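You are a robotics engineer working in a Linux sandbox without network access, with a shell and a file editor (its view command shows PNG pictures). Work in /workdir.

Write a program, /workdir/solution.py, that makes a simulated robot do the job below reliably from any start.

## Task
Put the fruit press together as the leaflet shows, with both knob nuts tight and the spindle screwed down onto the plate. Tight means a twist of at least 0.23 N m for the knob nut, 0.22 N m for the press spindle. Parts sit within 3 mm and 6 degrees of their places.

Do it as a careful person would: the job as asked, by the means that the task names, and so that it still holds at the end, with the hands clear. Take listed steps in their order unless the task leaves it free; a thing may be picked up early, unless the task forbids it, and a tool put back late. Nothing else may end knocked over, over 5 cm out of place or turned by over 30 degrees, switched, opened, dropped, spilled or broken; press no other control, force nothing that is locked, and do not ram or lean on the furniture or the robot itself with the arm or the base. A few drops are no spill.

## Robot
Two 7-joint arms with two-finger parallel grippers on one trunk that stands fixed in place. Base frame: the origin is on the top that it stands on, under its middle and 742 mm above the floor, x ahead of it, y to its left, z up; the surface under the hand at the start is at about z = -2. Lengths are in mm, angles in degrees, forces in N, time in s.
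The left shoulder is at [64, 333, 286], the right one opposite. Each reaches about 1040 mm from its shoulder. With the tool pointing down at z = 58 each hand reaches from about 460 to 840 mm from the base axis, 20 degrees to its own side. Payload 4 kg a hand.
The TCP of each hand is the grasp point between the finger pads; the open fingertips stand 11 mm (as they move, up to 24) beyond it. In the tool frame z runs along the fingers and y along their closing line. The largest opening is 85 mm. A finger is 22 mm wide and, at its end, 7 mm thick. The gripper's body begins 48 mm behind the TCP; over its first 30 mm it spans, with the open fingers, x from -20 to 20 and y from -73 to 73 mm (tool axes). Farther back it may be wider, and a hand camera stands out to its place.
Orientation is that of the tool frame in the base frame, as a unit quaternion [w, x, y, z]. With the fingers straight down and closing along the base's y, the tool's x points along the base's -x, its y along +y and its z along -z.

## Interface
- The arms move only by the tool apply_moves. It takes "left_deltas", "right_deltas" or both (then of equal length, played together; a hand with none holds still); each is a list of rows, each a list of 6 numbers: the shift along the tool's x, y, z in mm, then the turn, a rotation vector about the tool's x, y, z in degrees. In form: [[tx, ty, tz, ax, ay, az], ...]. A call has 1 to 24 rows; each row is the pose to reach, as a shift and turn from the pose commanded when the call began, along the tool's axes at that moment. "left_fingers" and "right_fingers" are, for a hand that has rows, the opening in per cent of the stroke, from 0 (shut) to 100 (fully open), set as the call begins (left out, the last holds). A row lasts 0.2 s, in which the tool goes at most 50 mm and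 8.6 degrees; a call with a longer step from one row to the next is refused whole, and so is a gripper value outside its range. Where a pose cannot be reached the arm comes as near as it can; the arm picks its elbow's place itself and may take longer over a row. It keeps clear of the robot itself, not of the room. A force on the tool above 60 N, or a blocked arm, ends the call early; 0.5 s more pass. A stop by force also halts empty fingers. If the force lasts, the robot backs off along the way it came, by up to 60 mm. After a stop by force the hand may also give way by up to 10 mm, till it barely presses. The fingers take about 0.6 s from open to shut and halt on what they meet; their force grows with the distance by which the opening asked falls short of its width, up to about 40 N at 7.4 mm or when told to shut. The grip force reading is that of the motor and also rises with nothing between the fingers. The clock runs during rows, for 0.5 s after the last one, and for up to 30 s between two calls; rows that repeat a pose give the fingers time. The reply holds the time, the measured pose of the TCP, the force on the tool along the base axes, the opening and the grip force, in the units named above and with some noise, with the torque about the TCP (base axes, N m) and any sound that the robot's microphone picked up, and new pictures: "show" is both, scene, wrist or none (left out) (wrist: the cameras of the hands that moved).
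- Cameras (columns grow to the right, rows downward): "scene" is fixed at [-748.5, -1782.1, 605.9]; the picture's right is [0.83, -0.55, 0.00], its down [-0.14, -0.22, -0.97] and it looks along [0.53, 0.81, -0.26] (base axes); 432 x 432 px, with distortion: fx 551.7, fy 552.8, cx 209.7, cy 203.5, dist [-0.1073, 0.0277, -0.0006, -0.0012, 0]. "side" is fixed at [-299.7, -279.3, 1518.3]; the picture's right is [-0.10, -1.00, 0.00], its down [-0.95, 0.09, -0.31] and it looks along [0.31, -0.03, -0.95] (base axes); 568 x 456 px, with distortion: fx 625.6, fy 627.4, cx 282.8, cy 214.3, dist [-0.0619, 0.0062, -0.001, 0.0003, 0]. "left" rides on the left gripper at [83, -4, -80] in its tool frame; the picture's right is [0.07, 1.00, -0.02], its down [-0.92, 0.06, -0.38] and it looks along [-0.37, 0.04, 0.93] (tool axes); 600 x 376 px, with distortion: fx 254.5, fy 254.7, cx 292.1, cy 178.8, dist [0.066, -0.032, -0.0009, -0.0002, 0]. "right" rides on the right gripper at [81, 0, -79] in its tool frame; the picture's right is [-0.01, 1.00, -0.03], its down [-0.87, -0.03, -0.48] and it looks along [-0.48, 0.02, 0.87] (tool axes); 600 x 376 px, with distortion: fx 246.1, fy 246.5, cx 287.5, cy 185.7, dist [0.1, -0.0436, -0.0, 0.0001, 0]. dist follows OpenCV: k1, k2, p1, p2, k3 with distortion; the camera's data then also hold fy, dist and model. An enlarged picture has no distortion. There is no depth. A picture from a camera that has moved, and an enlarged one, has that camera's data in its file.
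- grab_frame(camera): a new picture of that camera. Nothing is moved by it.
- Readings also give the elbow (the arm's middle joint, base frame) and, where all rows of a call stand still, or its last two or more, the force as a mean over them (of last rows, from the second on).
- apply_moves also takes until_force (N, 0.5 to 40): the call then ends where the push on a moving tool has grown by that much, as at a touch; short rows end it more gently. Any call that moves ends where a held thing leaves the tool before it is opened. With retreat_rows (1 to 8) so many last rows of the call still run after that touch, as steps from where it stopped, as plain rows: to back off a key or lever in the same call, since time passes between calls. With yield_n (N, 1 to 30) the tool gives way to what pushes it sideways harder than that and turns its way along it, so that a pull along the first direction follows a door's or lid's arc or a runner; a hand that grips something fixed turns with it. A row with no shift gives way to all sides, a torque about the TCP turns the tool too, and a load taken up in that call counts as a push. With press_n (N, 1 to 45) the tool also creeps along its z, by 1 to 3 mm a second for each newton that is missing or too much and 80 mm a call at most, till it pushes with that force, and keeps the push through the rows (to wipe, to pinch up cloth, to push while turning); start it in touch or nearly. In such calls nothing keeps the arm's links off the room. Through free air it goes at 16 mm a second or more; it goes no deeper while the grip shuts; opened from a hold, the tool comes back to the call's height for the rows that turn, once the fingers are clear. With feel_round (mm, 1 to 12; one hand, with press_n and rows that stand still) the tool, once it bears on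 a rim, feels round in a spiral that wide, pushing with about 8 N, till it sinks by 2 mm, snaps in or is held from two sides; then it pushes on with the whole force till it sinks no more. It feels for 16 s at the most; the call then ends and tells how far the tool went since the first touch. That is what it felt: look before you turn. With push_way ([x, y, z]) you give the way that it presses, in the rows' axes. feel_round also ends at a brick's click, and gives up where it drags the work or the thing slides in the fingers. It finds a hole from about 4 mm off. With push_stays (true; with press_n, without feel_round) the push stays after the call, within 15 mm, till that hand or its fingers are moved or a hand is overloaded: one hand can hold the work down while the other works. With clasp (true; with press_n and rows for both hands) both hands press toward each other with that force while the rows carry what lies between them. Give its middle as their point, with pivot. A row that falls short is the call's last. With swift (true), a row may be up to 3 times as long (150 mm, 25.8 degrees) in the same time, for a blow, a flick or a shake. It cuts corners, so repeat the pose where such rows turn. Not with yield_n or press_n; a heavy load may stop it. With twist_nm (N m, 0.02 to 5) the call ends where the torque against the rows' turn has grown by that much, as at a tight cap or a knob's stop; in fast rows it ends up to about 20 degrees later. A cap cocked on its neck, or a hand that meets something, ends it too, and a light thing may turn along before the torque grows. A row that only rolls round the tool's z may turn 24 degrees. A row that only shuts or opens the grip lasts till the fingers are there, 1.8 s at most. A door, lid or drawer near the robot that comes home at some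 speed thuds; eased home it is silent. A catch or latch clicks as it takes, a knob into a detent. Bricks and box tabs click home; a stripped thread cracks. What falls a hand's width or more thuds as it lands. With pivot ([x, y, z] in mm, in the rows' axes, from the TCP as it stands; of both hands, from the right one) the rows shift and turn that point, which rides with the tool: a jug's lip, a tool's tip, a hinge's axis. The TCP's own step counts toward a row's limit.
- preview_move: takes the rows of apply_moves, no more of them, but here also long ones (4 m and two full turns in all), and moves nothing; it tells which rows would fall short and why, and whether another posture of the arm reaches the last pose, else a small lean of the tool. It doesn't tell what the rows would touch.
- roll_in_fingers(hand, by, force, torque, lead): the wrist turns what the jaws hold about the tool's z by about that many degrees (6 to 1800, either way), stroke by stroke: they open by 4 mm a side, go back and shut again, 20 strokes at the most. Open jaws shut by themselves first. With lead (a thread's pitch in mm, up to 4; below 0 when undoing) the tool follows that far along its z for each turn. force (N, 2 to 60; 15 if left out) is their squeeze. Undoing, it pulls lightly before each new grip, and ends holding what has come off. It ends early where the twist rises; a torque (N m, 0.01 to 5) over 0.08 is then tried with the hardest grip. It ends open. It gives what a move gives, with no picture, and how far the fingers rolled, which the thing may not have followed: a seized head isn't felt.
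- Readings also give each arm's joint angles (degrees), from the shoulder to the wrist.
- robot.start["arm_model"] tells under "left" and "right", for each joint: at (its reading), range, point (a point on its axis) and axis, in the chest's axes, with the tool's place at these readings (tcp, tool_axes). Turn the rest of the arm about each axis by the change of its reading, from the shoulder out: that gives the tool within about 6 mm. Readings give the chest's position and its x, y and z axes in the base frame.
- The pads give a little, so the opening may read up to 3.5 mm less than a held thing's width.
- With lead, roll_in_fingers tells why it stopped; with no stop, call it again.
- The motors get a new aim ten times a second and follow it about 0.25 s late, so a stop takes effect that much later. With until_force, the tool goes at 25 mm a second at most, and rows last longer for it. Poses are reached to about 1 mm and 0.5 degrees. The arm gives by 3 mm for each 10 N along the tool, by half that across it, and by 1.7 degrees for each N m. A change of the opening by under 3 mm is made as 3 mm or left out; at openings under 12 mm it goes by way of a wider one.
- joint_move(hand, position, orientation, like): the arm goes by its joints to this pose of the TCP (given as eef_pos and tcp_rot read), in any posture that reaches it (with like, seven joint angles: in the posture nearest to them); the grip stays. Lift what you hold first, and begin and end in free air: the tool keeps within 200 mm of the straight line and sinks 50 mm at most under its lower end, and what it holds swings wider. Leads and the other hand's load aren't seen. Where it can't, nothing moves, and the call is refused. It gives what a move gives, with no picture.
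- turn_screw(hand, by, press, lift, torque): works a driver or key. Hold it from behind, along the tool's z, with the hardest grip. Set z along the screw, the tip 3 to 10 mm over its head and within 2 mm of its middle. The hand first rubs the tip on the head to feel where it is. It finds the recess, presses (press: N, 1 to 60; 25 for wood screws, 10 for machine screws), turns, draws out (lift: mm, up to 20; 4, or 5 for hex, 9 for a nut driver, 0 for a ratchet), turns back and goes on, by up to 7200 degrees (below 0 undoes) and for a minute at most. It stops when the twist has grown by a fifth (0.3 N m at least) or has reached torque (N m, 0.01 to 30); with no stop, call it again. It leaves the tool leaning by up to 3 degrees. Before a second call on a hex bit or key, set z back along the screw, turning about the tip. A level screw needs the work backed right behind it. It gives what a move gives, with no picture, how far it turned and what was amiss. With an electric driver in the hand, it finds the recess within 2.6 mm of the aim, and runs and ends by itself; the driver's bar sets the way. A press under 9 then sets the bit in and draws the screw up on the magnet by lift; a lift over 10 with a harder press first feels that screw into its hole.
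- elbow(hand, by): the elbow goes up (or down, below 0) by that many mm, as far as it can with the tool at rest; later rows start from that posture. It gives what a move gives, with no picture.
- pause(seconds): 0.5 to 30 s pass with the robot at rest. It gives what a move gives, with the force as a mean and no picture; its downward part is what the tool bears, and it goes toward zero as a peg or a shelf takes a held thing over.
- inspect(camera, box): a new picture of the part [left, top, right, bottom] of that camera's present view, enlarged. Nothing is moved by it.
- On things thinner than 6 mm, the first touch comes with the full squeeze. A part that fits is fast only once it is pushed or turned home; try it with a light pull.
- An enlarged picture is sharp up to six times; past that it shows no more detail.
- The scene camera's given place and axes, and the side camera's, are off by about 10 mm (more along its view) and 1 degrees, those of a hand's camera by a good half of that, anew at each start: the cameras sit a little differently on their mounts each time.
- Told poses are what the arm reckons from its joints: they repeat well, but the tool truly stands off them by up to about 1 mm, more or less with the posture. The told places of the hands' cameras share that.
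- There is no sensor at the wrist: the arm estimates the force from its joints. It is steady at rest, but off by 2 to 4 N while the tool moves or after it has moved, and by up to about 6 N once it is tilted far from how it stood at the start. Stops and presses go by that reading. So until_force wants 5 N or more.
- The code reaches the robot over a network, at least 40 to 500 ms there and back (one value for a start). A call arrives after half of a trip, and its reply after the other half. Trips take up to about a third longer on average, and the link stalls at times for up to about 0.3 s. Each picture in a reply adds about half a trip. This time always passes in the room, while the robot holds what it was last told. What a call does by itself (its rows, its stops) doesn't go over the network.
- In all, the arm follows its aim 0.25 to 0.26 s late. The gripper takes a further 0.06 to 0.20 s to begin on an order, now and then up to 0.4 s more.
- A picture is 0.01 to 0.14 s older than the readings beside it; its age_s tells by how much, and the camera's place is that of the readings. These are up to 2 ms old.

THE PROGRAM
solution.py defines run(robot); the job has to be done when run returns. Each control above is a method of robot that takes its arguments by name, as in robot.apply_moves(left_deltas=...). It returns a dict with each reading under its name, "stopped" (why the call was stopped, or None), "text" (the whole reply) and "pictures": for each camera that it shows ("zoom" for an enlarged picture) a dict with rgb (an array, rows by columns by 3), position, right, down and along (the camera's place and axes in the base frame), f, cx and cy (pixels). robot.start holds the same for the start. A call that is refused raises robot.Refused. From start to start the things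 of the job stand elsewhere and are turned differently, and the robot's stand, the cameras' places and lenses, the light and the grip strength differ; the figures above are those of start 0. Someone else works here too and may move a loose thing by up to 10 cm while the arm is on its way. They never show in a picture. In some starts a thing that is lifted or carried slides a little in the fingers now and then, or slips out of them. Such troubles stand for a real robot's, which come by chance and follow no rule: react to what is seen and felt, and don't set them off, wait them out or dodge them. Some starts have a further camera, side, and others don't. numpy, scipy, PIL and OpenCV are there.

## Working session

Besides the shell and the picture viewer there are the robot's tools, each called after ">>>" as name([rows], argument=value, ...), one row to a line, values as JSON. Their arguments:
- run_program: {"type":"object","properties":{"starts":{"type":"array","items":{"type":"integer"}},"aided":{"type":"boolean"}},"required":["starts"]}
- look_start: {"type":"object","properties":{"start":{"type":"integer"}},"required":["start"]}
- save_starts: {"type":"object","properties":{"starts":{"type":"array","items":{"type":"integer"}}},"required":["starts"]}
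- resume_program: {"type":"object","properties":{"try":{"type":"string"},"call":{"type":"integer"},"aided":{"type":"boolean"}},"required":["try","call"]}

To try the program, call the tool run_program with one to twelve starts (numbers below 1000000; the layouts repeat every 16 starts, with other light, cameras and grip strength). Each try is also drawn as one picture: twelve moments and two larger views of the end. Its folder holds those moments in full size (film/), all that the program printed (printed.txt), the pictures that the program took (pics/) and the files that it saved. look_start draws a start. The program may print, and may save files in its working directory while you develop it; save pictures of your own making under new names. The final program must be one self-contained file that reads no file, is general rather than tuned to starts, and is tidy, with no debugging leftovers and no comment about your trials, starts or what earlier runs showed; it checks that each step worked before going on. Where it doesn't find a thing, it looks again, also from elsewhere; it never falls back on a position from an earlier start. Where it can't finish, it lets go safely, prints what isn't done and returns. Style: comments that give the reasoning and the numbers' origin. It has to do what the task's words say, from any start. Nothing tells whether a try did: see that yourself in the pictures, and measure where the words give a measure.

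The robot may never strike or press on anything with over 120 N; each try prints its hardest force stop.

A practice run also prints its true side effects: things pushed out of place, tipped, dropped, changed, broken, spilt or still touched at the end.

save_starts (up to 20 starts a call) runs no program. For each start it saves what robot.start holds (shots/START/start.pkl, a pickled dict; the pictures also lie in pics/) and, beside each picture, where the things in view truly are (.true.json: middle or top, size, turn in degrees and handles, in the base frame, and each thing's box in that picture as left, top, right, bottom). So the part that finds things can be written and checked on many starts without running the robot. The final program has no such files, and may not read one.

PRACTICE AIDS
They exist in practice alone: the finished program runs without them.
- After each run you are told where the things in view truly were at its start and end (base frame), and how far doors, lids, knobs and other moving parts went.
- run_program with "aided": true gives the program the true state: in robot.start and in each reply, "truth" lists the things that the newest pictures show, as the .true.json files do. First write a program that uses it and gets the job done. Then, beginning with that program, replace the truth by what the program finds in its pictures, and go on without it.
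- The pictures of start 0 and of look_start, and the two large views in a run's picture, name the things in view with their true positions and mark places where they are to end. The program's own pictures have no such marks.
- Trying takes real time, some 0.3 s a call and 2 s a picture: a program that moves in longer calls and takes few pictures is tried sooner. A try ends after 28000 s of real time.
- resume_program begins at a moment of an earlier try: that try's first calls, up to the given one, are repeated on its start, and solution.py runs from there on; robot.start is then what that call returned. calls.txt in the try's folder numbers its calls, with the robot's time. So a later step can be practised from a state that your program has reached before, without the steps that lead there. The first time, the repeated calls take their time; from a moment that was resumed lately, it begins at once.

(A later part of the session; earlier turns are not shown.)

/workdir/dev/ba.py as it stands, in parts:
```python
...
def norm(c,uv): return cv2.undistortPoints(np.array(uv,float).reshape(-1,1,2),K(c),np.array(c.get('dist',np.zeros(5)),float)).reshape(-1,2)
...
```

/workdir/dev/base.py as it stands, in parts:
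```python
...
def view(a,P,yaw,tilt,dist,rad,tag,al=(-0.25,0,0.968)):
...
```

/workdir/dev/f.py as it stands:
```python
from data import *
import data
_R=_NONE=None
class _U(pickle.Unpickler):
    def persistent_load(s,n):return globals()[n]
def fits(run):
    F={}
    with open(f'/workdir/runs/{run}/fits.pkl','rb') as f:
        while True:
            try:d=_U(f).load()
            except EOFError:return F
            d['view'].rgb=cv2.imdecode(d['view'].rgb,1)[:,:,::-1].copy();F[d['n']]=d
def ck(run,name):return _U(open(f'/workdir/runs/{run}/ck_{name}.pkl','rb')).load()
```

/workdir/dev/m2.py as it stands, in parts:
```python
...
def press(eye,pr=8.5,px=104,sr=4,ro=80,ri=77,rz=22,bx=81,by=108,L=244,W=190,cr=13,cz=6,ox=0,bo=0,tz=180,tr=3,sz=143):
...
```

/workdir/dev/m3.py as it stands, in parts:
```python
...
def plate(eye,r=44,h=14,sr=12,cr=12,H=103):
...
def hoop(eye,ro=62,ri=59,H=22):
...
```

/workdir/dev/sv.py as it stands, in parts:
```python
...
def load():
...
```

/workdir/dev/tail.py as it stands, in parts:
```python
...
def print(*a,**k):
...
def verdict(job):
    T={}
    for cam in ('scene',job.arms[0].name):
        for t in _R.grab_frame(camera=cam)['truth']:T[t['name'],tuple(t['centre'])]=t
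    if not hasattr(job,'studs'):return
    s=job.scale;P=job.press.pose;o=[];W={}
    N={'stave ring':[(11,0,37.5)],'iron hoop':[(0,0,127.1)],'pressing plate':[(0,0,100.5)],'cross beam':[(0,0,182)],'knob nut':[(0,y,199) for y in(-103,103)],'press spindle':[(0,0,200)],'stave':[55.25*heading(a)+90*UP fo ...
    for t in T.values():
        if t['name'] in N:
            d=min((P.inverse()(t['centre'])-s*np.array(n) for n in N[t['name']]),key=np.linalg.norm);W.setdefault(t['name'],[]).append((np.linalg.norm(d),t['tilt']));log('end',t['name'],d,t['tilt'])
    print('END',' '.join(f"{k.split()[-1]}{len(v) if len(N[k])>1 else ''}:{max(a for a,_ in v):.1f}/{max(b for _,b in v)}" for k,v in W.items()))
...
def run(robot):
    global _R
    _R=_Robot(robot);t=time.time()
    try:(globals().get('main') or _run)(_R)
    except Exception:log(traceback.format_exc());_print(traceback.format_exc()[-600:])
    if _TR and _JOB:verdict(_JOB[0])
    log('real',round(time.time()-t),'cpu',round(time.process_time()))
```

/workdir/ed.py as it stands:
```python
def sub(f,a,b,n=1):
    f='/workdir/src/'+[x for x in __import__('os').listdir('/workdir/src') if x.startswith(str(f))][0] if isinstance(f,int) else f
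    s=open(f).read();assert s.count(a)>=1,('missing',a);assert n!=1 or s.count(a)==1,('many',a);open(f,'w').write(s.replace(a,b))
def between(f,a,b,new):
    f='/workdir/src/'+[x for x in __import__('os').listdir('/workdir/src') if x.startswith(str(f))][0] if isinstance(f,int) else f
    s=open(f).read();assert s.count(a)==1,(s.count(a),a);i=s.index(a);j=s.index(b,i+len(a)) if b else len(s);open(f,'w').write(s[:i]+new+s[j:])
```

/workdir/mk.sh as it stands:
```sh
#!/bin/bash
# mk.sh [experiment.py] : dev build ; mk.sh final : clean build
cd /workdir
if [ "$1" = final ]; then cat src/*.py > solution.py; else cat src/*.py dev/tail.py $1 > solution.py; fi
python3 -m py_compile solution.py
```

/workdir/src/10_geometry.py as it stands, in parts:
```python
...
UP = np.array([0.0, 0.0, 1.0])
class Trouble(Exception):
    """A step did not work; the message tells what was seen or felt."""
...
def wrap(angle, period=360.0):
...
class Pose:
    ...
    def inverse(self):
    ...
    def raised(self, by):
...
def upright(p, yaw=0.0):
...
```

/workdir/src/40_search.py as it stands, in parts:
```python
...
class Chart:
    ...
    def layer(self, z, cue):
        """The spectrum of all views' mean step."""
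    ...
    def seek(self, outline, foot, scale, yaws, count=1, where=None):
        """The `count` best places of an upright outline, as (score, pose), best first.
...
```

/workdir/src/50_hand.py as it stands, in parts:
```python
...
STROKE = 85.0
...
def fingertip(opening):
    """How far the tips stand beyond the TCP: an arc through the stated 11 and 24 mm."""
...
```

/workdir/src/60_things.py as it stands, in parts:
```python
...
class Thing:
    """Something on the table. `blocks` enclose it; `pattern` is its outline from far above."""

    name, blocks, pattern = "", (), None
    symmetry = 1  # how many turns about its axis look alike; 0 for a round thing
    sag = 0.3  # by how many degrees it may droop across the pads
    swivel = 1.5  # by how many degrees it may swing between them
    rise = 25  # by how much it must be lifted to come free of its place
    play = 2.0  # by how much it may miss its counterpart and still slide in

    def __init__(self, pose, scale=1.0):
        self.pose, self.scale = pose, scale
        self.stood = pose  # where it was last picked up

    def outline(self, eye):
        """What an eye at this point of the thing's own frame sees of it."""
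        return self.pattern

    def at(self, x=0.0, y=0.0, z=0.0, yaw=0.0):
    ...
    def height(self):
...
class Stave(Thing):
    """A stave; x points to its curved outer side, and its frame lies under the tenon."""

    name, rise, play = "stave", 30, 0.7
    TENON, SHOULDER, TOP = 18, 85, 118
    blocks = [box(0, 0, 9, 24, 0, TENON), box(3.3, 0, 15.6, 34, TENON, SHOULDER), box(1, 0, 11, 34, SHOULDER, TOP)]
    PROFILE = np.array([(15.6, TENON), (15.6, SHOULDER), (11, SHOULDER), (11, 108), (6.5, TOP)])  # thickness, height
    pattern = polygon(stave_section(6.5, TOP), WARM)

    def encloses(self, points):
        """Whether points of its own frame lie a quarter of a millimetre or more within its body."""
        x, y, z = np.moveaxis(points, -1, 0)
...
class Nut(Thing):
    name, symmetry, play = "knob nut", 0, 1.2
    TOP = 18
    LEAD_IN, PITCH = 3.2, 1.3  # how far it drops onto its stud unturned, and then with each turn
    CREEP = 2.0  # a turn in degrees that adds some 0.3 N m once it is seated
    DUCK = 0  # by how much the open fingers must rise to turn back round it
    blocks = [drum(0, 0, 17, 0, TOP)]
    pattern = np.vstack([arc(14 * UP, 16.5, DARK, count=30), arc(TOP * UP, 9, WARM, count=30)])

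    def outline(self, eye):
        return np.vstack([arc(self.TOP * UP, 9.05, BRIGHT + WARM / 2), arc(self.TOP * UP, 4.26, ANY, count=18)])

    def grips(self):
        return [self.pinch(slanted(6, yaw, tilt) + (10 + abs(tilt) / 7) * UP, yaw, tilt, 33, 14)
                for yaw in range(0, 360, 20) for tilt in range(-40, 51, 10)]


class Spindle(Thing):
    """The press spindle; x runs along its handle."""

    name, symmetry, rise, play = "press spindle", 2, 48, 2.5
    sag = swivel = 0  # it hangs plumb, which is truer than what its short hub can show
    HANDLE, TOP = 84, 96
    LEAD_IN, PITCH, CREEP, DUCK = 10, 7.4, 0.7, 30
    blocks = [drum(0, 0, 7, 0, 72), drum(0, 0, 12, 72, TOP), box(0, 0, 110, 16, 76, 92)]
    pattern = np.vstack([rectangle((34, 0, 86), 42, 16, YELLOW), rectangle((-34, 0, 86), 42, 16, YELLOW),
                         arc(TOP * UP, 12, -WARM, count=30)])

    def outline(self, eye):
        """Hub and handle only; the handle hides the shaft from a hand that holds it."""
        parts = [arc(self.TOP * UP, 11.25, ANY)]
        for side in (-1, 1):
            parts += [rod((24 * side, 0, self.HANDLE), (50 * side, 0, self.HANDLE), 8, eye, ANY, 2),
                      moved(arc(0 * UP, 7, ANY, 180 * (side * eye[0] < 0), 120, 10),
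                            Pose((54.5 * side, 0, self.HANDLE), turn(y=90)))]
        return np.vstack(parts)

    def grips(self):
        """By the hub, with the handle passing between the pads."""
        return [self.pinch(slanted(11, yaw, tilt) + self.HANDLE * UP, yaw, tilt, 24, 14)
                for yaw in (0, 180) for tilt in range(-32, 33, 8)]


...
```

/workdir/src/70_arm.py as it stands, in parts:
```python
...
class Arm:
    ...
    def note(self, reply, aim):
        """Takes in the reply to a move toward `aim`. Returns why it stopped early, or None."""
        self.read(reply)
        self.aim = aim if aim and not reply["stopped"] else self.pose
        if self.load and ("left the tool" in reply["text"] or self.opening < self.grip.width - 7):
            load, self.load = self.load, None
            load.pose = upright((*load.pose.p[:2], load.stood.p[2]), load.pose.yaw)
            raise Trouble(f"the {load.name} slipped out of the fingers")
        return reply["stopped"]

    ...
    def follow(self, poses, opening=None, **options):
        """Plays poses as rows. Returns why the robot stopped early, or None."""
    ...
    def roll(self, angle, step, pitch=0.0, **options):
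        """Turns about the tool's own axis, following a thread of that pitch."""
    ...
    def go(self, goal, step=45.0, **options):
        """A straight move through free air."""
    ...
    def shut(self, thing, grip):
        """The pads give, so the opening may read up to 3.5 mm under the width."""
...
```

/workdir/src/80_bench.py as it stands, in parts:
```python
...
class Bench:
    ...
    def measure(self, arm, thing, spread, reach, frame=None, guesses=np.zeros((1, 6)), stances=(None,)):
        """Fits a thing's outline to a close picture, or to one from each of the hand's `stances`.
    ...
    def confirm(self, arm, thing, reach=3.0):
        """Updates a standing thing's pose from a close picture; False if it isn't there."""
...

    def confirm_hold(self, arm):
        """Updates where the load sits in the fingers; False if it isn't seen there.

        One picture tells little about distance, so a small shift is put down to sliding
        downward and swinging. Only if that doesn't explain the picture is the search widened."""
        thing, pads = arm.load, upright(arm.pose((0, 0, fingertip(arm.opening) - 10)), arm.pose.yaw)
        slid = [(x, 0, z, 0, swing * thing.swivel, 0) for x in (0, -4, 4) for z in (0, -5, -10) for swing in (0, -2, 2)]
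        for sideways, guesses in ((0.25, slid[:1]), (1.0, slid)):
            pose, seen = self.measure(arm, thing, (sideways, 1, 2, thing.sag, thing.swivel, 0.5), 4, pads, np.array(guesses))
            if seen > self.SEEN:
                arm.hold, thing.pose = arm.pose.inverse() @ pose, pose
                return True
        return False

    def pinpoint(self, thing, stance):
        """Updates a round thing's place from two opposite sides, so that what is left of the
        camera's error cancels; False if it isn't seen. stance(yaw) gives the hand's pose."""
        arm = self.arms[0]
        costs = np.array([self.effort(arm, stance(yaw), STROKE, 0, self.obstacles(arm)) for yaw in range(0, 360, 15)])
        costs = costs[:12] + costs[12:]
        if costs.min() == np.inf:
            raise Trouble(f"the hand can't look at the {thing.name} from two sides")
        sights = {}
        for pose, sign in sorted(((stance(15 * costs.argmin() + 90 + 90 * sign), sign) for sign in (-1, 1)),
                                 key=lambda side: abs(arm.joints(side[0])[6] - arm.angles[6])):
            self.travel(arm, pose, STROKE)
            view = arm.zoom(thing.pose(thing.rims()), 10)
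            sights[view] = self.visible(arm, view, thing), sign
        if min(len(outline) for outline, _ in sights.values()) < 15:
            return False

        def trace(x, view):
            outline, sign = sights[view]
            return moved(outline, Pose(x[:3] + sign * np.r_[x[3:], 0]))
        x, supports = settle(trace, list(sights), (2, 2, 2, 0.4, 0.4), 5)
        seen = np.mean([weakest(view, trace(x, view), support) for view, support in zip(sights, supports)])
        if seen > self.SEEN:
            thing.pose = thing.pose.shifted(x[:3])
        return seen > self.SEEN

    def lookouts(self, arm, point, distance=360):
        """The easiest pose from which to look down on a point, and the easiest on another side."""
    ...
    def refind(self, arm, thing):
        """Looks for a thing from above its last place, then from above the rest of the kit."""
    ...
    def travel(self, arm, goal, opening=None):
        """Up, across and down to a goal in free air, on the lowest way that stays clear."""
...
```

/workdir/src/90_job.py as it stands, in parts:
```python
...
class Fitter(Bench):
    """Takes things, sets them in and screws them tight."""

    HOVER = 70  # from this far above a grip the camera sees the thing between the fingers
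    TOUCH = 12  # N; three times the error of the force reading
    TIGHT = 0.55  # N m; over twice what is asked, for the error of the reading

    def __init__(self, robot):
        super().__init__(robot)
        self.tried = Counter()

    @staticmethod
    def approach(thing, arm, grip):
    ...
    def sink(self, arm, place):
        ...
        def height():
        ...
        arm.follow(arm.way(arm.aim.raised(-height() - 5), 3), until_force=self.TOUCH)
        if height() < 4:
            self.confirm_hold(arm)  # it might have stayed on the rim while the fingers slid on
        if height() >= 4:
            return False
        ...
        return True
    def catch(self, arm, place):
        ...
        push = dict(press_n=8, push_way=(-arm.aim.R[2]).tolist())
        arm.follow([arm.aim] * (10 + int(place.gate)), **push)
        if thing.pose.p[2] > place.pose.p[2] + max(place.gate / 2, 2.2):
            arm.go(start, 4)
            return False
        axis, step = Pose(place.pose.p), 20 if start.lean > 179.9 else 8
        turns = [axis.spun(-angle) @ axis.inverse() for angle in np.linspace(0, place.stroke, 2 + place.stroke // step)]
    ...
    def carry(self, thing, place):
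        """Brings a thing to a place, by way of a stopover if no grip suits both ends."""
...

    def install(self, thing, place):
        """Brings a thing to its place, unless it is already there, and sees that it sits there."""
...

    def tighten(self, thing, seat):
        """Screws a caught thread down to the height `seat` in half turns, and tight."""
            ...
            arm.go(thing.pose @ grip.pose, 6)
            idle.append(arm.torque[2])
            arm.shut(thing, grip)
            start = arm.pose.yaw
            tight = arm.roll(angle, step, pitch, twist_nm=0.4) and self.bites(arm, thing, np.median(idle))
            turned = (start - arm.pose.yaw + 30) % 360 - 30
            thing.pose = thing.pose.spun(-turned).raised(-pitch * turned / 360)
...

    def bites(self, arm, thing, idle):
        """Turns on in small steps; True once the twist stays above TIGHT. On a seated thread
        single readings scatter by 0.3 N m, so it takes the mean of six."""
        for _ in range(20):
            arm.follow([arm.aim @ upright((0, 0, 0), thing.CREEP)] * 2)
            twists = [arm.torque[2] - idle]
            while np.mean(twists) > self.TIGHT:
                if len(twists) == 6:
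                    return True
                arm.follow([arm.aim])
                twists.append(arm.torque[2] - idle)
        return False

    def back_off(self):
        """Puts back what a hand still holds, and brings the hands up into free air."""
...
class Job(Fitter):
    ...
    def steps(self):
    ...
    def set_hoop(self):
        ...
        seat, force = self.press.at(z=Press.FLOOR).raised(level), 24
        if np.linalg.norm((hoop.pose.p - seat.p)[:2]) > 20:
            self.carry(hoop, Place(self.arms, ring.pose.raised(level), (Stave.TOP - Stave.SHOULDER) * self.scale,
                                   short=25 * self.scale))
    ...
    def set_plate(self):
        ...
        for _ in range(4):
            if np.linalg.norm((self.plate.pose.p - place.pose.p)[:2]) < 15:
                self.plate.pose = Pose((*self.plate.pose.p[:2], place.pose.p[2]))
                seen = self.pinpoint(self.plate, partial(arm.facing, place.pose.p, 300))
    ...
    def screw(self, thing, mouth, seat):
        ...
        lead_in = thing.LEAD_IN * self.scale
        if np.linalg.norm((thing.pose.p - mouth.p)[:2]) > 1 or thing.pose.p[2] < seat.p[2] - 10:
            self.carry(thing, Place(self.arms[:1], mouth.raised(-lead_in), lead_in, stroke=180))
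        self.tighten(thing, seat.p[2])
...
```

```bash
cd /workdir && cat > /tmp/e.py <<'EOF'
import sys;sys.path.insert(0,'/workdir')
from ed import *
sub(90,'''        arm.follow([arm.aim] * (10 + int(place.gate)), **push)
        if thing.pose.p[2] > place.pose.p[2] + max(place.gate / 2, 2.2):
            arm.go(start, 4)
            return False
''','''        arm.follow([arm.aim] * int(5 + 3 * place.gate), **push)
''')
sub(60,"LEAD_IN, PITCH, CREEP, DUCK = 10, 7.4, 0.7, 30","LEAD_IN, PITCH, CREEP, SCATTER, DUCK = 5, 7.4, 0.7, 0.06, 30")
sub(60,'''    name, symmetry, rise, play = "press spindle", 2, 48, 2.5''','''    name, symmetry, rise, play = "press spindle", 2, 48, 1.2''')
sub(60,'''    DUCK = 0  #''','''    SCATTER = 0.2  # N m; of the twist's readings once it is seated
    DUCK = 0  #''')
sub(90,'''    TIGHT = 0.55  # N m; over twice what is asked, for the error of the reading
''','''    TIGHT = 0.3  # N m; what is asked, and 0.07 for the drift of the reading's zero
''')
between(90,'    def bites(','    def back_off(','''    def bites(self, arm, thing, idle):
        """Turns on in small steps; True once the mean of the latest twists is above TIGHT
        by twice its standard error."""
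        twists = []
        for _ in range(25):
            arm.follow([arm.aim @ upright((0, 0, 0), thing.CREEP)] * 2)
            twists.append(arm.torque[2] - idle)
            if any(np.mean(twists[-n:]) > self.TIGHT + 2 * thing.SCATTER / np.sqrt(n) for n in range(3, len(twists) + 1)):
                print('twists', np.array(twists))
                return True
        return False

''')
sub(90,'''            idle.append(arm.torque[2])
            arm.shut(thing, grip)
            start = arm.pose.yaw
            tight = arm.roll(angle, step, pitch, twist_nm=0.4) and self.bites(arm, thing, np.median(idle))
''','''            idle = idle or [arm.torque[2]]
            arm.shut(thing, grip)
            start, tight = arm.pose.yaw, False
            if arm.roll(angle, step, pitch, twist_nm=0.4):
                tight = self.bites(arm, thing, np.median(idle))
            else:
                idle.append(arm.torque[2])  # what a free-running thread reads
''')
sub(60,'''    play = 2.0  # by how much it may miss its counterpart and still slide in
''','''    play = 2.0  # by how much it may miss its counterpart and still slide in
    slack = 4.0  # by how much it may then seem too high
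''')
sub(60,'''    name, rise, play = "stave", 30, 0.7''','''    name, rise, play, slack = "stave", 30, 0.7, 8''')
sub(60,'''        self.stood = pose  # where it was last picked up
''','''        self.stood = pose  # where it was last picked up
        self.lost = False  # it has left the fingers unasked, or wasn't where it had been put
''')
sub(90,'''        if height() < 4:
            self.confirm_hold(arm)  # it might have stayed on the rim while the fingers slid on
        if height() >= 4:''','''        if height() < arm.load.slack:
            self.confirm_hold(arm)  # it might have stayed on the rim while the fingers slid on
        if height() >= arm.load.slack:''')
between(80,'    def confirm_hold(','    def pinpoint(','''    def confirm_hold(self, arm):
        """Updates where the load sits in the fingers; False if it isn't seen there.

        One picture tells little about distance, so a small shift is put down to sliding
        downward and swinging. A larger one is believed only if it fits clearly better."""
        thing, pads = arm.load, upright(arm.pose((0, 0, fingertip(arm.opening) - 10)), arm.pose.yaw)
        pose, seen = self.measure(arm, thing, (0.25, 1, 2, thing.sag, thing.swivel, 0.5), 4, pads)
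        if seen < 0.8:
            slides = np.array([(x, 0, z, 0, swing, 0) for x in (0, -4, 4) for z in (0, -5, -10) for swing in (0, -3, 3)])
            slid, better = self.measure(arm, thing, (1, 1, 2, thing.sag, Thing.swivel, 0.5), 4, pads, slides)
            if better > seen + 0.1 + 0.01 * np.linalg.norm(slid.p - pose.p):
                pose, seen = slid, better
        if seen > self.SEEN:
            arm.hold, thing.pose = arm.pose.inverse() @ pose, pose
        return seen > self.SEEN

''')
sub(70,'''            load, self.load = self.load, None
            load.pose = upright((*load.pose.p[:2], load.stood.p[2]), load.pose.yaw)
''','''            load, self.load = self.load, None
            load.lost = True
''')
between(90,'    def install(','    def tighten(','''    def arrived(self, thing, pose):
        """Whether a thing is at a pose already. A lost one is looked for there, then all round."""
        arm, last = self.arms[0], thing.pose
        if thing.lost and np.linalg.norm((last.p - pose.p)[:2]) < 15:
            thing.pose = upright(pose.p, last.yaw)
            self.travel(arm, self.lookouts(arm, pose.p + thing.height * UP, 260)[0], STROKE)
            thing.lost = not self.confirm(arm, thing, 4)
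        if thing.lost:
            thing.pose = upright((*last.p[:2], thing.stood.p[2]), last.yaw)
            self.refind(arm, thing)
            thing.lost = False
        return np.linalg.norm((thing.pose.p - pose.p)[:2]) < 15

    def install(self, thing, place):
        """Brings a thing to its place, unless it is already there, and sees that it sits there."""
        if not self.arrived(thing, place.pose) and not self.confirm(self.carry(thing, place), thing, 4):
            thing.lost = True
            raise Trouble(f"the {thing.name} isn't seen in its place")

''')
sub(90,"        if np.linalg.norm((hoop.pose.p - seat.p)[:2]) > 20:\n","        if not self.arrived(hoop, seat):\n")
sub(90,"            if np.linalg.norm((self.plate.pose.p - place.pose.p)[:2]) < 15:\n","            if self.arrived(self.plate, place.pose):\n")
sub(90,"        if np.linalg.norm((thing.pose.p - mouth.p)[:2]) > 1 or thing.pose.p[2] < seat.p[2] - 10:\n","        if not self.arrived(thing, mouth.raised(-lead_in)):\n")
EOF
python3 /tmp/e.py; ./mk.sh
```

```text
(no output)
```

>>> run_program(starts=[7,8,9,10,11,12,13,14,15,2], aided=true)

```text
start 7: the simulator could not run this start; take another

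start 8: the program ran to its end; ended at 1691 s after 791 calls; force stops 0; side effects: none; picture: runs/049_start8/film.png
truly, at the start (base frame, mm): stave ring middle [322.0, 58.0, 3.0], turned -86.0 degrees; stave middle [230.0, -349.0, 51.0], turned 84.0 degrees; stave middle [225.0, -395.0, 51.0], turned 84.0 degrees; stave middle [221.0, -441.0, 51.0], turned 80.0 degrees; stave middle [216.0, -487.0, 51.0], turned 84.0 degrees; stave middle [288.0, -355.0, 51.0], turned -96.0 degrees; stave middle [283.0, -401.0, 51.0], turned -96.0 degrees; stave middle [278.0, -447.0, 51.0], turned -96.0 degrees; stave middle [274.0, -493.0, 51.0], turned -96.0 degrees; iron hoop middle [414.0, -638.0, 3.0], turned -47.0 degrees; pressing plate middle [336.0, 247.0, 40.0], turned -30.0 degrees; cross beam middle [108.0, 28.0, 7.0], turned -80.0 degrees; knob nut middle [214.0, 224.0, 1.0], turned -53.0 degrees; knob nut middle [301.0, 355.0, 1.0], turned -95.0 degrees; press spindle middle [409.0, -445.0, 42.0], turned 148.0 degrees; leaflet middle [613.0, -226.0, 126.0], turned -97.0 degrees
truly, at the end (base frame, mm): stave ring middle [367.0, -159.0, 27.0], turned -84.0 degrees; stave middle [352.0, -110.0, 76.0], turned 6.0 degrees; stave middle [406.0, -155.0, 76.0], turned -84.0 degrees; stave middle [306.0, -166.0, 76.0], turned 97.0 degrees; stave middle [363.0, -211.0, 76.0], turned -174.0 degrees; stave middle [396.0, -193.0, 76.0], turned -128.0 degrees; stave middle [325.0, -200.0, 76.0], turned 141.0 degrees; stave middle [388.0, -121.0, 76.0], turned -39.0 degrees; stave middle [317.0, -128.0, 76.0], turned 50.0 degrees; iron hoop middle [355.0, -162.0, 110.0], turned 14.0 degrees; pressing plate middle [356.0, -159.0, 85.0], turned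 -110.0 degrees; cross beam middle [355.0, -159.0, 162.0], turned -82.0 degrees; knob nut middle [342.0, -66.0, 178.0], turned -176.0 degrees; knob nut middle [368.0, -254.0, 178.0], turned 135.0 degrees; press spindle middle [355.0, -159.0, 178.0], turned 37.0 degrees; leaflet middle [613.0, -226.0, 126.0], turned -97.0 degrees
Trouble with stave 1: the stave had to be looked for
Trouble with the plate: the pressing plate slipped out of the fingers
The press is put together and tight.
END ring:1.9/0 stave8:3.8/1 hoop:2.8/0 plate:0.6/0 beam:1.8/0 nut2:2.2/0 spindle:1.2/0

start 9: the program ran to its end; ended at 1580 s after 754 calls; force stops 0; side effects: none; picture: runs/049_start9/film.png
truly, at the start (base frame, mm): stave ring middle [379.0, 36.0, 3.0], turned -91.0 degrees; stave middle [176.0, -386.0, 53.0], turned 125.0 degrees; stave middle [204.0, -426.0, 53.0], turned 125.0 degrees; stave middle [233.0, -466.0, 53.0], turned 125.0 degrees; stave middle [261.0, -506.0, 53.0], turned 125.0 degrees; stave middle [226.0, -351.0, 53.0], turned -55.0 degrees; stave middle [254.0, -391.0, 53.0], turned -55.0 degrees; stave middle [282.0, -431.0, 53.0], turned -55.0 degrees; stave middle [310.0, -471.0, 53.0], turned -55.0 degrees; iron hoop middle [329.0, -674.0, 2.0], turned -105.0 degrees; pressing plate middle [377.0, -381.0, 42.0], turned -69.0 degrees; cross beam middle [198.0, 20.0, 7.0], turned -88.0 degrees; knob nut middle [96.0, 177.0, 0.0], turned -120.0 degrees; knob nut middle [225.0, 289.0, 0.0], turned -86.0 degrees; press spindle middle [463.0, 188.0, 44.0], turned -138.0 degrees; leaflet middle [617.0, -234.0, 123.0], turned -95.0 degrees
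truly, at the end (base frame, mm): stave ring middle [373.0, -186.0, 28.0], turned -89.0 degrees; stave middle [363.0, -240.0, 79.0], turned -179.0 degrees; stave middle [416.0, -185.0, 79.0], turned -88.0 degrees; stave middle [401.0, -223.0, 79.0], turned -133.0 degrees; stave middle [325.0, -226.0, 79.0], turned 136.0 degrees; stave middle [309.0, -187.0, 79.0], turned 91.0 degrees; stave middle [399.0, -147.0, 79.0], turned -43.0 degrees; stave middle [323.0, -149.0, 79.0], turned 46.0 degrees; stave middle [361.0, -132.0, 79.0], turned 1.0 degrees; iron hoop middle [362.0, -187.0, 116.0], turned -9.0 degrees; pressing plate middle [363.0, -187.0, 89.0], turned -28.0 degrees; cross beam middle [362.0, -187.0, 171.0], turned -89.0 degrees; knob nut middle [360.0, -86.0, 188.0], turned 160.0 degrees; knob nut middle [364.0, -287.0, 188.0], turned -159.0 degrees; press spindle middle [362.0, -187.0, 187.0], turned -121.0 degrees; leaflet middle [617.0, -234.0, 123.0], turned -95.0 degrees
Trouble with the beam: the cross beam slipped out of the fingers
The press is put together and tight.
END ring:0.6/0 stave8:1.3/1 hoop:0.7/0 plate:1.2/0 beam:2.0/0 nut2:2.4/0 spindle:0.6/0

start 10: the simulator could not run this start; take another

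start 11: the simulator could not run this start; take another

start 12: the program ran to its end; ended at 1743 s after 802 calls; force stops 0; side effects: none; picture: runs/049_start12/film.png
truly, at the start (base frame, mm): stave ring middle [268.0, 15.0, 9.0], turned -57.0 degrees; stave middle [236.0, -441.0, 59.0], turned 120.0 degrees; stave middle [260.0, -482.0, 59.0], turned 116.0 degrees; stave middle [283.0, -524.0, 59.0], turned 123.0 degrees; stave middle [307.0, -566.0, 59.0], turned 120.0 degrees; stave middle [288.0, -411.0, 59.0], turned -60.0 degrees; stave middle [312.0, -453.0, 59.0], turned -60.0 degrees; stave middle [336.0, -494.0, 59.0], turned -60.0 degrees; stave middle [359.0, -536.0, 59.0], turned -60.0 degrees; iron hoop middle [497.0, -674.0, 9.0], turned -78.0 degrees; pressing plate middle [142.0, 160.0, 48.0], turned -35.0 degrees; cross beam middle [111.0, -226.0, 13.0], turned -52.0 degrees; knob nut middle [90.0, 95.0, 7.0], turned -35.0 degrees; knob nut middle [-29.0, 94.0, 7.0], turned -90.0 degrees; press spindle middle [600.0, -340.0, 50.0], turned 79.0 degrees; leaflet middle [556.0, 89.0, 136.0], turned -51.0 degrees
truly, at the end (base frame, mm): stave ring middle [378.0, -183.0, 34.0], turned -53.0 degrees; stave middle [327.0, -221.0, 85.0], turned 126.0 degrees; stave middle [362.0, -241.0, 85.0], turned 173.0 degrees; stave middle [422.0, -196.0, 85.0], turned -97.0 degrees; stave middle [402.0, -231.0, 85.0], turned -142.0 degrees; stave middle [411.0, -156.0, 85.0], turned -53.0 degrees; stave middle [376.0, -137.0, 85.0], turned -8.0 degrees; stave middle [317.0, -182.0, 85.0], turned 83.0 degrees; stave middle [337.0, -147.0, 85.0], turned 37.0 degrees; iron hoop middle [369.0, -189.0, 121.0], turned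 -23.0 degrees; pressing plate middle [371.0, -190.0, 95.0], turned -99.0 degrees; cross beam middle [371.0, -190.0, 175.0], turned -53.0 degrees; knob nut middle [429.0, -269.0, 191.0], turned -42.0 degrees; knob nut middle [311.0, -110.0, 191.0], turned -14.0 degrees; press spindle middle [371.0, -190.0, 191.0], turned -59.0 degrees; spindle block middle [599.0, -340.0, 18.0], turned -46.0 degrees
The press is put together and tight.
END ring:2.2/0 stave8:3.6/0 hoop:2.8/1 plate:2.8/0 beam:3.9/0 nut2:3.3/0 spindle:2.7/0

start 13: the simulator could not run this start; take another

start 14: the simulator could not run this start; take another

start 15: the simulator could not run this start; take another

start 2: the program did not end by itself; ended at 86 s after 27 calls; force stops 0; side effects: none; picture: runs/049_start2/film.png
truly, at the start (base frame, mm): stave ring middle [361.0, 482.0, 10.0], turned -93.0 degrees; stave middle [199.0, 136.0, 59.0], turned 47.0 degrees; stave middle [166.0, 101.0, 59.0], turned 47.0 degrees; stave middle [133.0, 66.0, 59.0], turned 50.0 degrees; stave middle [100.0, 31.0, 59.0], turned 42.0 degrees; stave middle [242.0, 95.0, 59.0], turned -133.0 degrees; stave middle [209.0, 60.0, 59.0], turned -133.0 degrees; stave middle [176.0, 25.0, 59.0], turned -133.0 degrees; stave middle [144.0, -10.0, 59.0], turned -133.0 degrees; iron hoop middle [334.0, -195.0, 9.0], turned -114.0 degrees; pressing plate middle [521.0, 636.0, 48.0], turned -102.0 degrees; cross beam middle [194.0, 442.0, 14.0], turned -97.0 degrees; knob nut middle [238.0, 705.0, 8.0], turned -90.0 degrees; knob nut middle [430.0, 670.0, 8.0], turned -83.0 degrees; press spindle middle [498.0, -45.0, 51.0], turned 33.0 degrees; spindle block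 middle [498.0, -45.0, 19.0], turned -115.0 degrees
truly, at the end (base frame, mm): stave ring middle [361.0, 482.0, 10.0], turned -93.0 degrees; stave middle [199.0, 136.0, 59.0], turned 47.0 degrees; stave middle [166.0, 101.0, 59.0], turned 47.0 degrees; stave middle [133.0, 66.0, 59.0], turned 50.0 degrees; stave middle [100.0, 31.0, 59.0], turned 42.0 degrees; stave middle [242.0, 95.0, 59.0], turned -133.0 degrees; stave middle [209.0, 60.0, 59.0], turned -133.0 degrees; stave middle [176.0, 25.0, 59.0], turned -133.0 degrees; stave middle [144.0, -10.0, 59.0], turned -133.0 degrees; iron hoop middle [334.0, -195.0, 9.0], turned -114.0 degrees; pressing plate middle [521.0, 636.0, 48.0], turned -102.0 degrees; cross beam middle [194.0, 442.0, 14.0], turned -97.0 degrees; knob nut middle [238.0, 705.0, 8.0], turned -90.0 degrees; knob nut middle [430.0, 670.0, 8.0], turned -83.0 degrees; press spindle middle [498.0, -45.0, 51.0], turned 33.0 degrees
```

```bash
cd /workdir && ls runs | grep 049; cat runs/049_start2/printed.txt | tail -3; tail -2 runs/049_start2/log.txt | cut -c1-200; tail -2 runs/049_start2/calls.txt; free -m; cat /sys/fs/cgroup/memory.max /sys/fs/cgroup/memory.peak /sys/fs/cgroup/memory.events 2>/dev/null; df -h /workdir /tmp | cat; du -sh runs; cat src/40_search.py; grep "real" runs/049_*/log.txt
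```

```text
049_start10
049_start11
049_start12
049_start13
049_start14
049_start15
049_start2
049_start7
049_start8
049_start9
[26 82s]     apply l (7, [0.0, 0.0, 0.0, 0.0, 0.0, 100.0]) {'show': 'wrist'} -> [239.2, 585.5, 399.9] F [3.3, 0.3, -0.5] Tz 0.1 op 85.1 0.2 q3 23.4 q7 -0.2  
[27 86s]     apply l (7, [0.0, 0.0, 0.0, 0.0, 0.0, 100.0]) {'show': 'wrist'} -> [238.9, 585.3, 399.9] F [3.1, -0.9, -1.7] Tz 0.13 op 85.1 0.0 q3 25.0 q7 99.7  
26 82.5 s apply_moves
27 85.7 s apply_moves
               total        used        free      shared  buff/cache   available
Mem:            3984         352        3564          13         296        3631
Swap:              0           0           0
Filesystem      Size  Used Avail Use% Mounted on
/dev/vda        252G  4.1G   78G   6% /
/dev/vda        252G  4.1G   78G   6% /
2.6G	runs
# ------------------------------------------------------------------------------ searching

class Chart:
    """Several views laid onto level planes. Edges that lie in a plane add up there, while
    those above or below it fall on a different cell in each view and fade."""

    CELL = 2.0  # mm; about one pixel of a camera half a metre up

    def __init__(self, views, low, high):
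        self.low = np.array(low[:2], float)
        self.size = tuple(fft.next_fast_len(int(n)) for n in (np.array(high[:2]) - self.low) / self.CELL)
        self.sheets, self.layers = [], {}
        for view in views:
            lens = np.array([[view.f[0], 0, view.centre[0]], [0, view.f[1], view.centre[1]], [0, 0, 1]])
            columns, rows = np.meshgrid(*map(np.arange, view.size))
            rays = unit(np.dstack([columns, rows, np.ones_like(rows)]) @ np.linalg.inv(lens).T)
            clear = cv2.erode(cv2.undistort(1 - view.fingers(), lens, view.dist), np.ones((7, 7)), borderValue=0)
            # A view counts by its pixels per square millimetre of the plane.
            weight = clear * np.maximum(-rays @ view.eye.R[2], 0) ** 3 * (view.f[0] / view.eye.p[2]) ** 2
            rgb = cv2.undistort(view.rgb, lens, view.dist).astype(np.float32)
            self.sheets.append((lens @ view.eye.R.T, view.eye.p, rgb, weight.astype(np.float32)))

    def points(self, z):
        columns, rows = np.meshgrid(*map(np.arange, self.size))
        return np.dstack([columns, rows, 0 * rows]) * self.CELL + np.r_[self.low, z]

    def steps(self, z, cue):
        """For each view, its steps in the plane z (complex, at most 1 long) and their weight."""
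        for camera, eye, rgb, weight in self.sheets:
            plane = camera @ np.c_[self.CELL * np.eye(3)[:, :2], np.r_[self.low, z] - eye]
            shade, weight = (cv2.warpPerspective(sheet, plane, self.size, flags=cv2.INTER_LINEAR | cv2.WARP_INVERSE_MAP)
                             for sheet in (rgb @ np.float32(cue), weight))
            step = cv2.Sobel(shade, -1, 1, 0, scale=0.25) + 1j * cv2.Sobel(shade, -1, 0, 1, scale=0.25)
            yield step / (np.abs(step) + 12), weight  # 12 grey levels count half

    def layer(self, z, cue):
        """The spectrum of all views' mean step."""
        if (z, cue) not in self.layers:
            total, weights = 0, 0.05
            for step, weight in self.steps(z, cue):
                total, weights = total + step * weight, weights + weight
            self.layers[z, cue] = fft.fft2(gaussian_filter(total / weights, 1.0))
        return self.layers[z, cue]

    def seek(self, outline, foot, scale, yaws, count=1, where=None):
        """The `count` best places of an upright outline, as (score, pose), best first.

        `where` tells for an array of points whether it may stand there."""
        outline = outline[outline[:, 6:].any(1)]
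        kinds, kind = np.unique(np.c_[outline[:, 2].round(), outline[:, 6:]], axis=0, return_inverse=True)
        best, best_yaw = np.full(self.size[::-1], -1.0), np.zeros(self.size[::-1])
        for yaw in yaws:
            turned, spectrum = moved(outline, upright((0, 0, 0), yaw), scale), 0
            for number, (z, *cue) in enumerate(kinds):
                samples = turned[kind.ravel() == number]
                stamp = np.zeros(best.shape, np.complex64)
                column, row = np.round(samples[:, :2] / self.CELL).astype(int).T
                np.add.at(stamp, (row, column), 1j * (samples[:, 3] + 1j * samples[:, 4]))
                spectrum = spectrum + self.layer(foot + scale * z, tuple(cue)) * fft.fft2(stamp).conj()
            score = fft.ifft2(spectrum).real / len(outline)
            best_yaw[score > best] = yaw
            best = np.maximum(best, score)
        found, points = [], self.points(foot)
        if where:
            best[~where(points)] = -1
        for _ in range(count):
            _, score, _, cell = cv2.minMaxLoc(best)
            found.append((score, upright(points[cell[::-1]], best_yaw[cell[::-1]])))
            cv2.circle(best, cell, 15, -1, -1)
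        return found


runs/049_start12/log.txt:[802 1742s] real 2646 cpu 123
runs/049_start8/log.txt:[791 1690s] real 2585 cpu 121
runs/049_start9/log.txt:[754 1579s] real 2471 cpu 122
```

```bash
cd /workdir && (dmesg 2>/dev/null | grep -i "killed process" | tail -3 | cut -c1-200); cat > /tmp/e.py <<'EOF'
import sys;sys.path.insert(0,'/workdir')
from ed import *
sub(40,"        self.sheets, self.layers = [], {}\n","        self.sheets, self.layer = [], lru_cache(maxsize=8)(self.layer)\n")
sub(40,"cv2.undistort(view.rgb, lens, view.dist).astype(np.float32)","cv2.undistort(view.rgb, lens, view.dist)")
between(40,"        if (z, cue) not in self.layers:","    def seek(",'''        total, weights = 0, 0.05
        for step, weight in self.steps(z, cue):
            total, weights = total + step * weight, weights + weight
        return fft.fft2(gaussian_filter(total / weights, 1.0))

''')
sub(40,'''        best, best_yaw = np.full(self.size[::-1], -1.0), np.zeros(self.size[::-1])
''','''        layers = [self.layer(foot + scale * z, tuple(cue)) for z, *cue in kinds]
        best, best_yaw = np.full(self.size[::-1], -1.0), np.zeros(self.size[::-1])
''')
sub(40,"for number, (z, *cue) in enumerate(kinds):","for number, layer in enumerate(layers):")
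sub(40,"self.layer(foot + scale * z, tuple(cue)) * fft.fft2(stamp).conj()","layer * fft.fft2(stamp).conj()")
sub('/workdir/dev/tail.py',"round(time.process_time()))","round(time.process_time()),'MB',__import__('resource').getrusage(0).ru_maxrss//1024)")
sub('/workdir/dev/tail.py',"'cross beam':[(0,0,182)],'knob nut':[(0,y,199) for y","'cross beam':[(0,0,184)],'knob nut':[(0,y,201) for y")
EOF
python3 /tmp/e.py; rm -rf runs/049_start{7,10,11,13,14,15,2}; for s in 8 12; do grep "P studs\|P hoop\|P pressed\|P pinched\|P plate\|P twists\| end " runs/049_start$s/log.txt | sed -E 's/^\[[^]]*\]//; s/ +/ /g; s/([0-9]\.[0-9][0-9])[0-9]+/\1/g' | cut -c1-150; done
```

```text
 P studs [ 368.58 -253.59 178.75] [342.41 -64.87 178.76] 0.55 -8.52 0.92
 P hoop [ 4.62 1.59 20.05] [-3.66 -0.65] [-1.56 0.16] -0.3
 P pressed 179 [ 0.01 -0.92 -28.82] -5.65 [-4.5 -0.3 5.3]
 P hoop [ 2.1 -4.83 -3.77] [1.59 4.47] [1.57 0.75] -2.1
 P pinched 45 4 [-0.02 0.6 1.02] 11.6 [-1.3 4.1 0.1]
 P hoop [ 0.72 -1.3 6.4 ] [-5.18 5.68] [2.02 0.14] -1.7
 P pressed 136 [ 1.74 3.26 -15.09] -2.45 [-3.8 4.2 14.4]
 P hoop [-1.48 -0.85 0.23] [4.75 0.82] [ 2.07 -0.1 ] -0.9
 P pressed -1 [ 2.29 0.09 -4.9 ] -0.65 [-1. 1.1 21.2]
 P hoop [-0.45 -0.68 -0.62] [-0.42 0.47] [1.43 0.56] -1.2
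 P plate True [0.93 1.1 0.72]
 P twists [ 0.11 -0.1 -0.11 0.04 0.21 0.65 0.3 0.33 0.18 0.34 0.46 0.7 0.66]
 P twists [ 0.15 -0.01 -0.23 0.1 0.2 0.2 0.26 0.2 -0.29 -0.04 0.45 0.42 0.02 0.31 0.49 0.59 0.61]
 P twists [-0.03 0.24 0.27 0.26 0.29 0.34 0.35 0.32 0.34 0.34 0.36 0.31 0.26 0.34 0.2 0.2 0.29 0.3 0.37 0.38 0.39]
 end stave ring [ 1.28 -1.35 -0.06] 0
 end stave [ 3.3 -1.71 0.53] 0
 end stave [-0.34 -2.75 0.53] 1
 end stave [1. 0.09 0.53] 0
 end stave [ 0.32 -1.36 0.53] 0
 end stave [-0.54 -2.99 0.53] 0
 end stave [ 0.22 -0.17 0.53] 0
 end stave [ 1.42 -2.63 0.53] 1
 end stave [2.19 0.19 0.53] 0
 end iron hoop [-0.87 -2.68 0.32] 0
 end pressing plate [ 0.53 0.16 -0.15] 0
 end cross beam [-0.46 0.29 1.69] 0
 end knob nut [-0.56 -0.79 2.01] 0
 end knob nut [-0.63 -0.61 2.01] 0
 end press spindle [-0.46 0.29 1.09] 0
 P studs [ 428.51 -269.86 191.33] [ 310.31 -110.14 190.23] -0.30 -4.82 0.96
 P hoop [-6.26 1.99 17.52] [ 2.47 -2.49] [ 0.61 -0.42] -0.5
 P pressed -94 [ 3.51 0.22 -21.54] -1.10 [ 4.5 0.4 11.8]
 P hoop [-3.12 -2.48 -1.87] [1. 2.51] [1.54 0.32] -0.8
 P pinched 46 4 [-0.06 0.08 0.61] 12.9 [0.9 1.4 0.6]
 P hoop [-2.12 1.16 1.05] [-0.45 0.62] [1.28 0.51] -0.5
 P pinched -45 0 [-0.25 -0.33 0.21] 12.9 [ 1. -0.1 0. ]
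 P hoop [-2.85 2.01 0.09] [0.36 0.21] [1.84 0.88] -0.4
 P pinched -45 0 [0.28 0.12 0.01] 12.9 [ 0.6 -0.3 0.1]
 P hoop [-0.79 0.9 1.11] [0.91 1.92] [1.48 0.86] -0.7
 P pressed 46 [ 1.77 0.65 -2.04] 0.79 [-0.5 0.4 17.8]
 P hoop [-0.34 -1.07 0.3 ] [-1.25 -0. ] [1.95 0.95] -0.9
 P pinched 180 0 [ 0.55 -0.26 0.31] 13.2 [ 2.6 0.9 -1.2]
 P hoop [0. 0.17 0.53] [-1.2 0.31] [0.12 0.51] 0.5
 P plate True [ 1.55 -0.32 0.55]
 P twists [0.44 0.63 0.49 0.51]
 P twists [0.25 0.39 0.37 0.44 0.59 0.56 0.42]
 P twists [0.07 0.13 0.1 0.19 0.21 0.35 0.71]
 end stave ring [0.44 0.52 2.13] 0
 end stave [0.84 0.31 2.41] 0
 end stave [1.44 1.15 2.41] 0
 end stave [0.96 1.63 2.41] 0
 end stave [1.8 1.03 2.41] 0
 end stave [0.28 2.59 2.41] 0
 end stave [-0.92 0.94 2.41] 0
 end stave [ 0.37 -0.13 2.41] 0
 end stave [-0.47 0.47 2.41] 0
 end iron hoop [0.26 1.05 2.57] 1
 end pressing plate [ 1.28 -0.95 2.27] 0
 end cross beam [ 1.28 -0.95 3.54] 0
 end knob nut [0.9 0.55 3.11] 0
 end knob nut [ 0.64 -0.45 3.11] 0
 end press spindle [ 1.28 -0.95 2.15] 0
```

```bash
cd /workdir && grep -h -B1 "slipped out" runs/049*/log.txt | grep -v "^--" | sed -E 's/ +/ /g' | cut -c1-170; grep -B3 "had to be" runs/049_start8/log.txt | sed -E 's/ +/ /g' | cut -c1-170|head -3; cat > dev/q2.py <<'EOF'
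from f import *
import sys
np.set_printoptions(suppress=True,precision=1,linewidth=200)
run=sys.argv[1]
job=ck(run,'hoop');P=job.press.pose;s=job.scale;F=fits(run);last=None
for n,d in F.items():
    T=d['truth'];r=[t for t in T if t['name']=='stave ring'];h=[t for t in T if t['name']=='iron hoop']
    if not r:continue
    a=P.inverse()(r[0]['centre'])-s*np.array((10.5,0,37.5))
    if np.linalg.norm(a)>9:continue
    l=f"ring {a} {wrap(r[0]['yaw']+90-P.yaw):.1f}"
    if h:
        b=P.inverse()(h[0]['centre'])-s*127.1*UP
        if np.linalg.norm(b)<30:l+=f" hoop {b}"
    if l!=last:print(n,d['thing'].name,l,(P.inverse()(d['pose'].p)[:2],round(wrap(d['pose'].yaw-P.yaw),1)) if d['thing'].name in('stave ring','iron hoop') else '')
    last=l
EOF
cd dev; python3 q2.py 049_start8 | sed -E 's/array|np.float64//g; s/ +/ /g'
```

```text
[409 863s] joint r -> [375.9, 187.6, 305.5] F [1.1, 0.2, 1.2] Tz 0.01 op 0.0 50.8 q3 -1.0 q7 15.4 stopped (right hand): the held thing left the tool; the commanded pose i
[409 863s] P Trouble with the plate: the pressing plate slipped out of the fingers
[385 767s] apply r (7, [0.0, 0.0, -175.1, 0.0, 0.0, 0.0]) -> [198.5, 19.8, 251.4] F [1.6, 0.6, -0.5] Tz 0.14 op 0.0 27.7 q3 -2.6 q7 23.2 stopped in row 7 (right hand): th
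[385 767s] P Trouble with the beam: the cross beam slipped out of the fingers
[75 232s] joint r -> [226.6, -452.1, 264.1] F [-0.8, 1.2, 0.0] Tz 0.03 op 20.0 0.0 q3 4.7 q7 136.7 
[76 234s] apply r (2, [0.0, 0.0, 0.0, 0.0, 0.0, 0.0]) {'right_fingers': 100.0} -> [226.5, -452.0, 264.0] F [-0.8, 1.1, 0.1] Tz 0.05 op 85.3 0.0 q3 4.7 q7 136.7 
[78 234s] fit 15 stave 0.94 87 x [-0.09 3.04 -0.01 0. 0. -0.63] at [ 229.55 -395.51 -4.57] yaw 174.3 lean 0.0 TRUE-fit [-1.6, 0.2, 1.2] tilt 0
11 stave ring ring [ 0.9 -0.2 -0.1] 0.1 (([0.7, 0.4]), -0.1)
12 stave ring ring [ 0.8 -1.2 -0.1] 0.1 (([0.7, 0. ]), -0.1)
57 stave ring [ 0.9 -0.2 -0.1] 0.1 
68 stave ring [ 0.8 -1.2 -0.1] -0.9 
91 stave ring [ 0.9 -0.2 -0.1] -0.9 
111 iron hoop ring [-2.2 -0.8 -0.1] -0.9 hoop [ 0.5 0.2 22.3] (([0.7, 0.6]), 59.5)
113 stave ring ring [-2.2 -0.8 -0.1] -0.9 hoop [ 4.6 0.6 20.3] (([-1.5, 0.4]), -0.3)
117 stave ring ring [ 1.7 -1.4 -0.1] -1.9 hoop [ 1.3 -9. -2.7] (([1.7, 0.5]), -2.1)
121 stave ring ring [ 1.7 -1.4 -0.1] -1.9 hoop [-0. -3.8 7.3] (([ 2. , -0.1]), -1.7)
125 stave ring ring [ 1.7 -1.4 -0.1] -1.9 hoop [-3.7 -1.3 1.3] (([ 2. , -0.4]), -0.9)
129 stave ring ring [ 1.7 -1.4 -0.1] -1.9 hoop [-0.9 -2.7 0.3] (([1.5, 0.4]), -1.2)
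```

```bash
cd /workdir && grep -H "  pin " runs/04[69]*/log.txt | sed -E 's/runs.//; s/.log.txt.*pin [0-9]+//; s/ +/ /g; s/ at .*//; s/post.s //; s/pressing //; s/_start/-/' | awk '{k=$1; $1=""; a[k]=a[k] $0} END{for(k in a)print k,a[k]}' | sed -E 's/\[[^]]*\] x//g' | sort; cat src/20_view.py | sed -n 52,91p
```

```text
046-0  stud  [0.57 0.11 0.05 0.06 0. ] stud  [1.07 0.51 0.15 0.08 0.07]
046-1  stud  [-0.09 0.64 0.85 0.03 0.04] stud  [0.08 0.54 0.93 0.14 0.05] plate  [ 1.84 -0.69 1.04 0.1 -0.19] plate  [ 0.32 -0.58 0.89 0.04 -0.19]
046-3  stud  [ 0.98 -1.22 0.17 -0.11 0.08] stud  [ 0.49 -0.94 0.4 -0.08 -0.01] plate  [ 1.54 0.3 0.78 -0.51 0.14]
046-4  stud  [0.23 0.15 0.91 0.1 0.05] stud  [0.3 0.18 0.83 0.09 0.09] plate  [1.5 0.99 0.95 0.22 0.24] plate  [0.94 0.83 0.76 0.28 0.17]
046-5  stud  [ 0.23 0.38 -0.73 0.1 -0.01] stud  [ 0.49 0.35 -0.2 -0.04 -0.02] plate  [-0.09 -0.43 0.8 0.26 0.21]
046-6  stud  [-0.27 -0.35 0.47 0.05 0.01] stud  [-0.06 -0.57 0.57 -0.07 -0.01] plate  [ 0.67 -0.39 0.15 0.06 0.27]
046-7  stud  [-0.18 -0.47 0.82 -0.14 -0.02] stud  [ 0.47 -0.39 0.64 -0.06 -0.01]
046-8  stud  [-0.51 -0.55 0.88 -0.03 0.06] stud  [-0.83 0.04 0.84 -0.1 -0.03]
049-12  stud  [ 0.02 1.32 1.65 -0.02 0.13] stud  [-0.23 0.76 0.55 -0.02 0.01] plate  [ 1.55 -0.32 0.55 0.08 0.19]
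049-8  stud  [-0.64 -0.54 0.88 -0.07 0.05] stud  [-0.8 -0. 0.89 -0.05 0.03] plate  [ 0.93 1.1 0.72 -0.45 0.05]
049-9  stud  [0.01 0.23 0.92 0.07 0.06] stud  [ 0.24 0.05 0.88 -0.09 -0.02] plate  [0.8 0.09 0.52 0.02 0.04]

def calibrate(views):
    """The mount correction under which rays to the same landmarks meet best.

    Returns it with the number of landmark pairs that agree with it."""
    sift = cv2.SIFT_create(nfeatures=900, contrastThreshold=0.02, enable_precise_upscale=True)
    marks = []
    for view in views:
        points, looks = sift.detectAndCompute(cv2.cvtColor(view.rgb, cv2.COLOR_RGB2GRAY), 1 - view.fingers())
        if len(points) >= 10:
            marks.append((view, view.rays(np.array([k.pt for k in points])), looks))

    def gaps(mount, pair):
        """The angle (mrad) by which each two rays miss one plane, and whether they converge."""
        first, second, a, b = pair
        first, second = first.told @ mount, second.told @ mount
        a, b, base = a @ first.R.T, b @ second.R.T, second.p - first.p
        na, nb = np.cross(base, a), np.cross(base, b)
        return 1000 * (na * b).sum(1) / np.sqrt((na * na + nb * nb).sum(1)), (a - b) @ base > 0

    pairs = []
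    for i, (first, a, looks_a) in enumerate(marks):
        for second, b, looks_b in marks[:i]:
            found = np.array([(m.queryIdx, m.trainIdx) for m, n in cv2.BFMatcher().knnMatch(looks_a, looks_b, k=2)
                              if m.distance < 0.8 * n.distance], int).reshape(-1, 2)
            gap, ahead = gaps(Pose(), (first, second, a[found[:, 0]], b[found[:, 1]]))
            found = found[ahead & (np.abs(gap) < 60)]  # the told mount explains no larger miss
            if len(found) >= 8 and np.linalg.norm(first.told.p - second.told.p) > 30:
                pairs.append((first, second, a[found[:, 0]], b[found[:, 1]]))

    def misses(x):
        mount = Pose(x[:3], turn(*x[3:]))
        return np.concatenate([gaps(mount, pair)[0] for pair in pairs] + [x / 10])

    x = np.zeros(6)
    for softness in (10, 3, 1):  # one pixel is about 4 mrad
        x = least_squares(misses, x, loss="cauchy", f_scale=softness, xtol=1e-4).x
    return Pose(x[:3], turn(*x[3:])), int((np.abs(misses(x)) < 3).sum())
```

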